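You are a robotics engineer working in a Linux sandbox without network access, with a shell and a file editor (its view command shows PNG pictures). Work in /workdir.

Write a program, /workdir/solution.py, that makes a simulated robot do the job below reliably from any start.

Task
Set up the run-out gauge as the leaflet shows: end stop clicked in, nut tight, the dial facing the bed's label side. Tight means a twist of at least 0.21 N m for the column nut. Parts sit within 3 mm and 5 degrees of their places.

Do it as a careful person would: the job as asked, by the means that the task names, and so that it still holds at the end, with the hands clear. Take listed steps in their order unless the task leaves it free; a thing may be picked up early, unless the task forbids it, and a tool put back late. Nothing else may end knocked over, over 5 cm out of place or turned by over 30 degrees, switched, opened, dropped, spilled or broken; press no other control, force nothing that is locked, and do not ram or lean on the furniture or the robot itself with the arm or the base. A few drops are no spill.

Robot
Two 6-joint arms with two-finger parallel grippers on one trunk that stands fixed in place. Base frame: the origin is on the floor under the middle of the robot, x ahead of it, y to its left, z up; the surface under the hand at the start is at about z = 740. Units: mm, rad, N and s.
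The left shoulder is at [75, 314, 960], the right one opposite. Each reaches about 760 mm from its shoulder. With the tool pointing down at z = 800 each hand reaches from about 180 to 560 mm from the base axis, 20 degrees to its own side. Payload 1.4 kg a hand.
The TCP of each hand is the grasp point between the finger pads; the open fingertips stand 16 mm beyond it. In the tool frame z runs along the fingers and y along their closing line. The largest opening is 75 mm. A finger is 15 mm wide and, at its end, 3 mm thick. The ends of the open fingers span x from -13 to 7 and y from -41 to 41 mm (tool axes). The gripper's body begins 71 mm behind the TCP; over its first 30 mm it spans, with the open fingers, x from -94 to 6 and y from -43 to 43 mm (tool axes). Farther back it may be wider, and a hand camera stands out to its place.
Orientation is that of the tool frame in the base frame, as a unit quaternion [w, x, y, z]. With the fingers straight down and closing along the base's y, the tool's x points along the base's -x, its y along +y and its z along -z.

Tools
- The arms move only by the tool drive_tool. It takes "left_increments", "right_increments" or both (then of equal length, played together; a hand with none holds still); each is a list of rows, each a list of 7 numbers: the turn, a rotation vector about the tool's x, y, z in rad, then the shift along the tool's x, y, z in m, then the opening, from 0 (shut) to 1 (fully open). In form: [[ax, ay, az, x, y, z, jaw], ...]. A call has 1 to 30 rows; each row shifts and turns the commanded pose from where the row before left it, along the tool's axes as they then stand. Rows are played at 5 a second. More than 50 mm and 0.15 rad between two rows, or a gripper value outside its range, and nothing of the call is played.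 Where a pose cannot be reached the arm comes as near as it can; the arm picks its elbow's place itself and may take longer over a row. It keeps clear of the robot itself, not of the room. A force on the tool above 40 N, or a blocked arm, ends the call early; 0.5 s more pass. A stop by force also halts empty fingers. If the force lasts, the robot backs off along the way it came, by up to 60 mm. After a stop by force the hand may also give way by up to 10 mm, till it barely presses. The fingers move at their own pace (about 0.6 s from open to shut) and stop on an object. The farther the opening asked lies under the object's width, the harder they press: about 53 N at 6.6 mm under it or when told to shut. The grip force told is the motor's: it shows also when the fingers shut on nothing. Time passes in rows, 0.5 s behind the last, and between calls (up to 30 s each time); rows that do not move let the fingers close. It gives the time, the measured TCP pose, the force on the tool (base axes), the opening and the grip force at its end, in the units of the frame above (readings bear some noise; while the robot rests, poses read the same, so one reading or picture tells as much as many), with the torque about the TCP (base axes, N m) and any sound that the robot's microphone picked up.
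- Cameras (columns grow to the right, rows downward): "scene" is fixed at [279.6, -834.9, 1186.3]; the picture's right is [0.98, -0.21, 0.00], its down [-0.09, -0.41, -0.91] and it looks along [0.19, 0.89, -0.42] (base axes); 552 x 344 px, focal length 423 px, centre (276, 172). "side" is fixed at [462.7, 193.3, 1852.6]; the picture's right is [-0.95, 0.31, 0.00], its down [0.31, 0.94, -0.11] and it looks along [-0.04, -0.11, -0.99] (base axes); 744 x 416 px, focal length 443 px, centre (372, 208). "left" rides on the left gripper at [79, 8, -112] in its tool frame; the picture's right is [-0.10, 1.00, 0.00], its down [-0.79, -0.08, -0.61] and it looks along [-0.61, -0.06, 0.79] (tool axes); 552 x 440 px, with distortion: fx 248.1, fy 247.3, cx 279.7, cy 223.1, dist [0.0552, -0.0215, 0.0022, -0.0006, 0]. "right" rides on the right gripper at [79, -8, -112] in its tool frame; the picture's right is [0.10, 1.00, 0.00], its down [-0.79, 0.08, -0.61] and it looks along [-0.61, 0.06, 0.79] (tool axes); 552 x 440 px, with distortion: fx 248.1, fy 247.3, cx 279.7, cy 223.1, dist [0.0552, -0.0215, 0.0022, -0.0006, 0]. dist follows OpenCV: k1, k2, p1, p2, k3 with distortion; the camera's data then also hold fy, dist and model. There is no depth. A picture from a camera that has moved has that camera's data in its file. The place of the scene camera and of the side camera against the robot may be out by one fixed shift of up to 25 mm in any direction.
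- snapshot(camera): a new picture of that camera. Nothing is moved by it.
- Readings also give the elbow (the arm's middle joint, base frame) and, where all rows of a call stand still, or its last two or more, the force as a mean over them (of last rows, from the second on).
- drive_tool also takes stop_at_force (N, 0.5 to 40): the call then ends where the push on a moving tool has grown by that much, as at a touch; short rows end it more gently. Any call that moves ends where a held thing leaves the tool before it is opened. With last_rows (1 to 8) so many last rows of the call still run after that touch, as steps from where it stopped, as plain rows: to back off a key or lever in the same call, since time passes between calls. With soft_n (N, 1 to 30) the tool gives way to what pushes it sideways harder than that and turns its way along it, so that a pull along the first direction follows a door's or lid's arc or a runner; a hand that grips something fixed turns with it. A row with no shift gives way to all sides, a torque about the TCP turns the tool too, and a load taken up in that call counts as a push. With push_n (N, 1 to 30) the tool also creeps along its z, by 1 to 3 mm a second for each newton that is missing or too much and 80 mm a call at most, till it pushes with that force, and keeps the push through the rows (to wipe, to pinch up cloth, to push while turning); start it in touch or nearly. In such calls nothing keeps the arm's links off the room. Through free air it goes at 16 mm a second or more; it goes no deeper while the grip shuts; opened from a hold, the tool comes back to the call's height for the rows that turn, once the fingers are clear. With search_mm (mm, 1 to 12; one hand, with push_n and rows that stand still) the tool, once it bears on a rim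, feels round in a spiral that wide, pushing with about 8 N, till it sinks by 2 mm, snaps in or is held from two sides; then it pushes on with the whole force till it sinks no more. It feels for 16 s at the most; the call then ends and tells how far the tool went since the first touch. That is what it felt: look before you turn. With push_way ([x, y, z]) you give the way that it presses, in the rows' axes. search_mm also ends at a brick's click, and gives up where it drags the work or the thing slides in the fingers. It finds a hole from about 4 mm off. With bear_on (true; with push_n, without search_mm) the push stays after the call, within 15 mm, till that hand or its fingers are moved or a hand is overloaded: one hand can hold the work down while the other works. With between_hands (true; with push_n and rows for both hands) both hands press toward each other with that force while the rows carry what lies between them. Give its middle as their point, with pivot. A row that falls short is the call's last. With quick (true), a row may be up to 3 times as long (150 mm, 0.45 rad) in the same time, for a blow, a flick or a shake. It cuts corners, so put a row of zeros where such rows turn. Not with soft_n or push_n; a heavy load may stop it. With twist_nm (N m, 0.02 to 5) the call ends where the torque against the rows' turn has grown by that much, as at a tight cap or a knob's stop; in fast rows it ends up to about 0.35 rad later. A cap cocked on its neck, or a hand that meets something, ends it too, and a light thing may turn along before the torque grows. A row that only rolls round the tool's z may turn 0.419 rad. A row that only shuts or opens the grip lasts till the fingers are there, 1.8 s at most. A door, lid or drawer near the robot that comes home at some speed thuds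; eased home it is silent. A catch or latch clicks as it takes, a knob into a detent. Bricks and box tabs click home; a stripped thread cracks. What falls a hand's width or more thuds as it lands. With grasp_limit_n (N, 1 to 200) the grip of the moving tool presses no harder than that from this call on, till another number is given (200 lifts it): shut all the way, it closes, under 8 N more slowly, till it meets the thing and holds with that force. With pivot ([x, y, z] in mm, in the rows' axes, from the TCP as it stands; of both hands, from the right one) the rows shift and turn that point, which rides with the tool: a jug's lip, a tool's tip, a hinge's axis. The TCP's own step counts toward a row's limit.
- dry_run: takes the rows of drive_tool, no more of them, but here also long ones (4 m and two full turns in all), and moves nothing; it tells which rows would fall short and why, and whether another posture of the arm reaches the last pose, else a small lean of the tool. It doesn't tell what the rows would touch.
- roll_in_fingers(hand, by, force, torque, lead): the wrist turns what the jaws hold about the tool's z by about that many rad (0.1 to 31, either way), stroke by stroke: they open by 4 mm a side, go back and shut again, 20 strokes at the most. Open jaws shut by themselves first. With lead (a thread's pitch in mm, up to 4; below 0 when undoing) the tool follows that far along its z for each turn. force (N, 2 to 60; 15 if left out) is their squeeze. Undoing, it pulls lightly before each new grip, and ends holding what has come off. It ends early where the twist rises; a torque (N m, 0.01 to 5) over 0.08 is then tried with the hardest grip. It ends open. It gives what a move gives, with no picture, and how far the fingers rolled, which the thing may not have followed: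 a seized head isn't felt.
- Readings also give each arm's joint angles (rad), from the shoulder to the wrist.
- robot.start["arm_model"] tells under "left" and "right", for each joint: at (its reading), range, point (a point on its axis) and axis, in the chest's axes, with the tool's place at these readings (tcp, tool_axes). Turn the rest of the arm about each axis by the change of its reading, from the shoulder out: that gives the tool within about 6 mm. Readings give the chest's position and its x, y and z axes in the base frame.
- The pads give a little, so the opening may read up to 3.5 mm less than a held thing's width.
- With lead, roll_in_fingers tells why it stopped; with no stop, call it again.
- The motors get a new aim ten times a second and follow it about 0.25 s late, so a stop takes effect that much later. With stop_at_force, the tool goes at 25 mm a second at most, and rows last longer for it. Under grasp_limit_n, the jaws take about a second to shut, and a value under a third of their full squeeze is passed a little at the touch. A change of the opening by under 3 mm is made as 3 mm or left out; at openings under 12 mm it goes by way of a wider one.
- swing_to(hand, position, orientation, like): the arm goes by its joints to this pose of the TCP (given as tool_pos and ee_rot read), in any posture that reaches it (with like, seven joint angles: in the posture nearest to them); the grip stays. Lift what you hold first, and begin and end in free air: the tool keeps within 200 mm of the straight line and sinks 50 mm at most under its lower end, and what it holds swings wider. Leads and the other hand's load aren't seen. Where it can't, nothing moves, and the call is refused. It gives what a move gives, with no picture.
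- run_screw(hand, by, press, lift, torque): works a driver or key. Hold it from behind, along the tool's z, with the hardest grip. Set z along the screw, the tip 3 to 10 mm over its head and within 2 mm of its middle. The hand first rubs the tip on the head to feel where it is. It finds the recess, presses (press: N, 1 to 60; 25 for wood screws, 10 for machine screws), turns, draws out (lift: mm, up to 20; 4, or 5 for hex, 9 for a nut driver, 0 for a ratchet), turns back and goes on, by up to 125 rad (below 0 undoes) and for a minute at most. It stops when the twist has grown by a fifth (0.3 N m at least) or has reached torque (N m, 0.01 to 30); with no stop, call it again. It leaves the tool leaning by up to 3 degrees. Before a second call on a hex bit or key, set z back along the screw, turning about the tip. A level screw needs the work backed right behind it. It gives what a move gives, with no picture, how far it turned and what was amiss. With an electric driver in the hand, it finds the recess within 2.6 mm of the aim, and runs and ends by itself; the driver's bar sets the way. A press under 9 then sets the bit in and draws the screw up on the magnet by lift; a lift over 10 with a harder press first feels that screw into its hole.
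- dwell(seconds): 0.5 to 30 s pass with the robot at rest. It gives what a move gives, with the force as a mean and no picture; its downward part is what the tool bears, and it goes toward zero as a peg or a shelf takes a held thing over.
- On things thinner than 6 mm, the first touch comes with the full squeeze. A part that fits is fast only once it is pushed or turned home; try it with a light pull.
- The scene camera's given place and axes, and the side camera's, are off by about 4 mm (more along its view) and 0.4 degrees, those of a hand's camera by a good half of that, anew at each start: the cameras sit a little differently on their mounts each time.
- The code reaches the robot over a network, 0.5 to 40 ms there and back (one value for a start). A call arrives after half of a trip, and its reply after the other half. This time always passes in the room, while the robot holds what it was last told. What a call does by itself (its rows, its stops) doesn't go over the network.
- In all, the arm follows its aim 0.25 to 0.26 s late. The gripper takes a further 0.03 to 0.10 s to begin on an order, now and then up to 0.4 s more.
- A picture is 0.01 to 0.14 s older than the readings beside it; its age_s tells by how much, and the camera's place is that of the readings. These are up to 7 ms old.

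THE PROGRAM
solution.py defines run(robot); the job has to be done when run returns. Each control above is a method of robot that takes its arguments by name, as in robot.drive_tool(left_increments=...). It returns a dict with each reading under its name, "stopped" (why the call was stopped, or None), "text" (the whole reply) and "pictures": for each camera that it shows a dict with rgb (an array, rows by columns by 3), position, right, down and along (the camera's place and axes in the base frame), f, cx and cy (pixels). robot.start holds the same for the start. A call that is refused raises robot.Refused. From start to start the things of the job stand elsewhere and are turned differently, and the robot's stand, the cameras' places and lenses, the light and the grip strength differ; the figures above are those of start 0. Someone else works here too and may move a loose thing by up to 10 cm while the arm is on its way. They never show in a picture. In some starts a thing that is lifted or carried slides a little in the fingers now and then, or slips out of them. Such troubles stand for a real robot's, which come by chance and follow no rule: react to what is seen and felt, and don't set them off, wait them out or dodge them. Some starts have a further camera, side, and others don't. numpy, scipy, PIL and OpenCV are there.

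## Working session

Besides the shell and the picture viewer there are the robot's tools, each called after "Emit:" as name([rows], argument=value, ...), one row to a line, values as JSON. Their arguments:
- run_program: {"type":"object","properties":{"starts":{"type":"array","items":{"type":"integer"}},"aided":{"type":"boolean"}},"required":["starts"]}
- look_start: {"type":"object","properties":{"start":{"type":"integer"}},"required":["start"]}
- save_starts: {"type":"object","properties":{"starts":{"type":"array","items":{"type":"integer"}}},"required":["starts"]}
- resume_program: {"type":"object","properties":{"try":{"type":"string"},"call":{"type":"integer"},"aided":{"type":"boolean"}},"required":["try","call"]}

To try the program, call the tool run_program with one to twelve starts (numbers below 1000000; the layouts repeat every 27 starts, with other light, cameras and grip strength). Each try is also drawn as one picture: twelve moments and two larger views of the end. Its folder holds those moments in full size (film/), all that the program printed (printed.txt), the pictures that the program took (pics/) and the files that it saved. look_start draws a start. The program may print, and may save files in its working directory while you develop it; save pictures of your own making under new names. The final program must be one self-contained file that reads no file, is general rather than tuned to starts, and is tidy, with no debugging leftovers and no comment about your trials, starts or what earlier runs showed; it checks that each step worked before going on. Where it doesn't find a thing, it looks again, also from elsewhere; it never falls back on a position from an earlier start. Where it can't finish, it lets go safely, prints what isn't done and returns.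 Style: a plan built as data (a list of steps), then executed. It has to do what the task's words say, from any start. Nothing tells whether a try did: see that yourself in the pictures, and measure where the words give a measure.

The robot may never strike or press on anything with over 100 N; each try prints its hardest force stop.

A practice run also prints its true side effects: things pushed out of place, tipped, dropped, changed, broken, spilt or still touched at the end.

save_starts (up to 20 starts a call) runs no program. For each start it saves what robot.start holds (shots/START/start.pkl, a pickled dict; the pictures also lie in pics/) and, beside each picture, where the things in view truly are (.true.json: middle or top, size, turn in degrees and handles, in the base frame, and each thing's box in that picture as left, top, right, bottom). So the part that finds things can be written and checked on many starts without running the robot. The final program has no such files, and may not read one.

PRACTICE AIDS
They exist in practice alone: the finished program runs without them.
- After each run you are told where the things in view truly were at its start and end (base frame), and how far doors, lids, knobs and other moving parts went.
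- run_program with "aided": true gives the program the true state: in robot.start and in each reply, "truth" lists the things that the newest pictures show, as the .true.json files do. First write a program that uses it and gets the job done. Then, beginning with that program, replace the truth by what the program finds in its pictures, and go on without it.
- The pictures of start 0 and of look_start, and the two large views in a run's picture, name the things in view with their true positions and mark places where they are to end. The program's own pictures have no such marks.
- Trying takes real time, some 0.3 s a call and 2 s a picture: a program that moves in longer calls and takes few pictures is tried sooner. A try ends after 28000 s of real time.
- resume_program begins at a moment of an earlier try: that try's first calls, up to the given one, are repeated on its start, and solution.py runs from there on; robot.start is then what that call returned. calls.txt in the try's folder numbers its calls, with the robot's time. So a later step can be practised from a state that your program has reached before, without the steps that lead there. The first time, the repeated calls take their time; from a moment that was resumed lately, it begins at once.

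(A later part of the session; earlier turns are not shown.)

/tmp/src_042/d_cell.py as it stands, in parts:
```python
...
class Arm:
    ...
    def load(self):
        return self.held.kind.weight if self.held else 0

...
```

```bash
cd /workdir && python - <<'EOF'
import glob,json,cv2,numpy as np
dial={323:(404,-12),324:(521,119),325:(469,4),326:(484,-101),333:(529,41),334:(448,0),336:(529,127),337:(459,112),339:(454,38),341:(423,-38),342:(463,32),366:(455,39)}
bed={323:(426,-19),324:(497,118),325:(492,10),326:(507,-101),333:(552,40),334:(471,3),336:(552,131),337:(482,116),339:(478,41),341:(446,-41),342:(484,40),366:(478,41)}
ims=[]
for n,d in dial.items():
    fs=sorted(glob.glob(f'runs/042_start{n}/pics/*.png'))[-10:]; P=np.r_[d,835]; w=np.r_[np.subtract(d,bed[n]),0]
    def sc(f):
        v=np.array(json.load(open(f[:-3]+'json'))['position'])-P; return v@w/np.linalg.norm(v)
    f=max(fs,key=sc)
    im=cv2.rotate(cv2.imread(f)[20:290,120:440],cv2.ROTATE_180); cv2.putText(im,str(n),(4,16),0,.6,(0,0,255),2); ims.append(im)
cv2.imwrite('/tmp/ends_042.png',np.vstack([np.hstack(ims[k:k+4]) for k in (0,4,8)]))
EOF
```

```text
(no output)
```

View /tmp/ends_042.png

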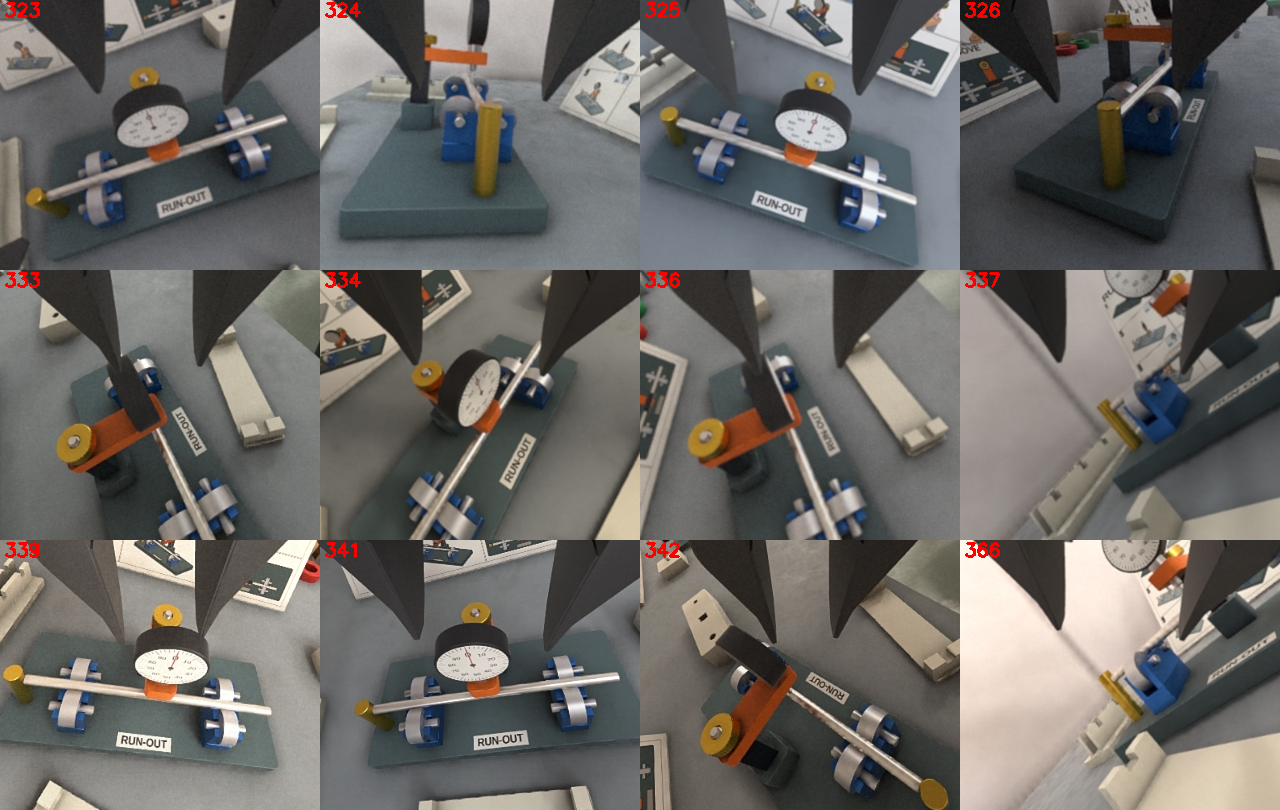

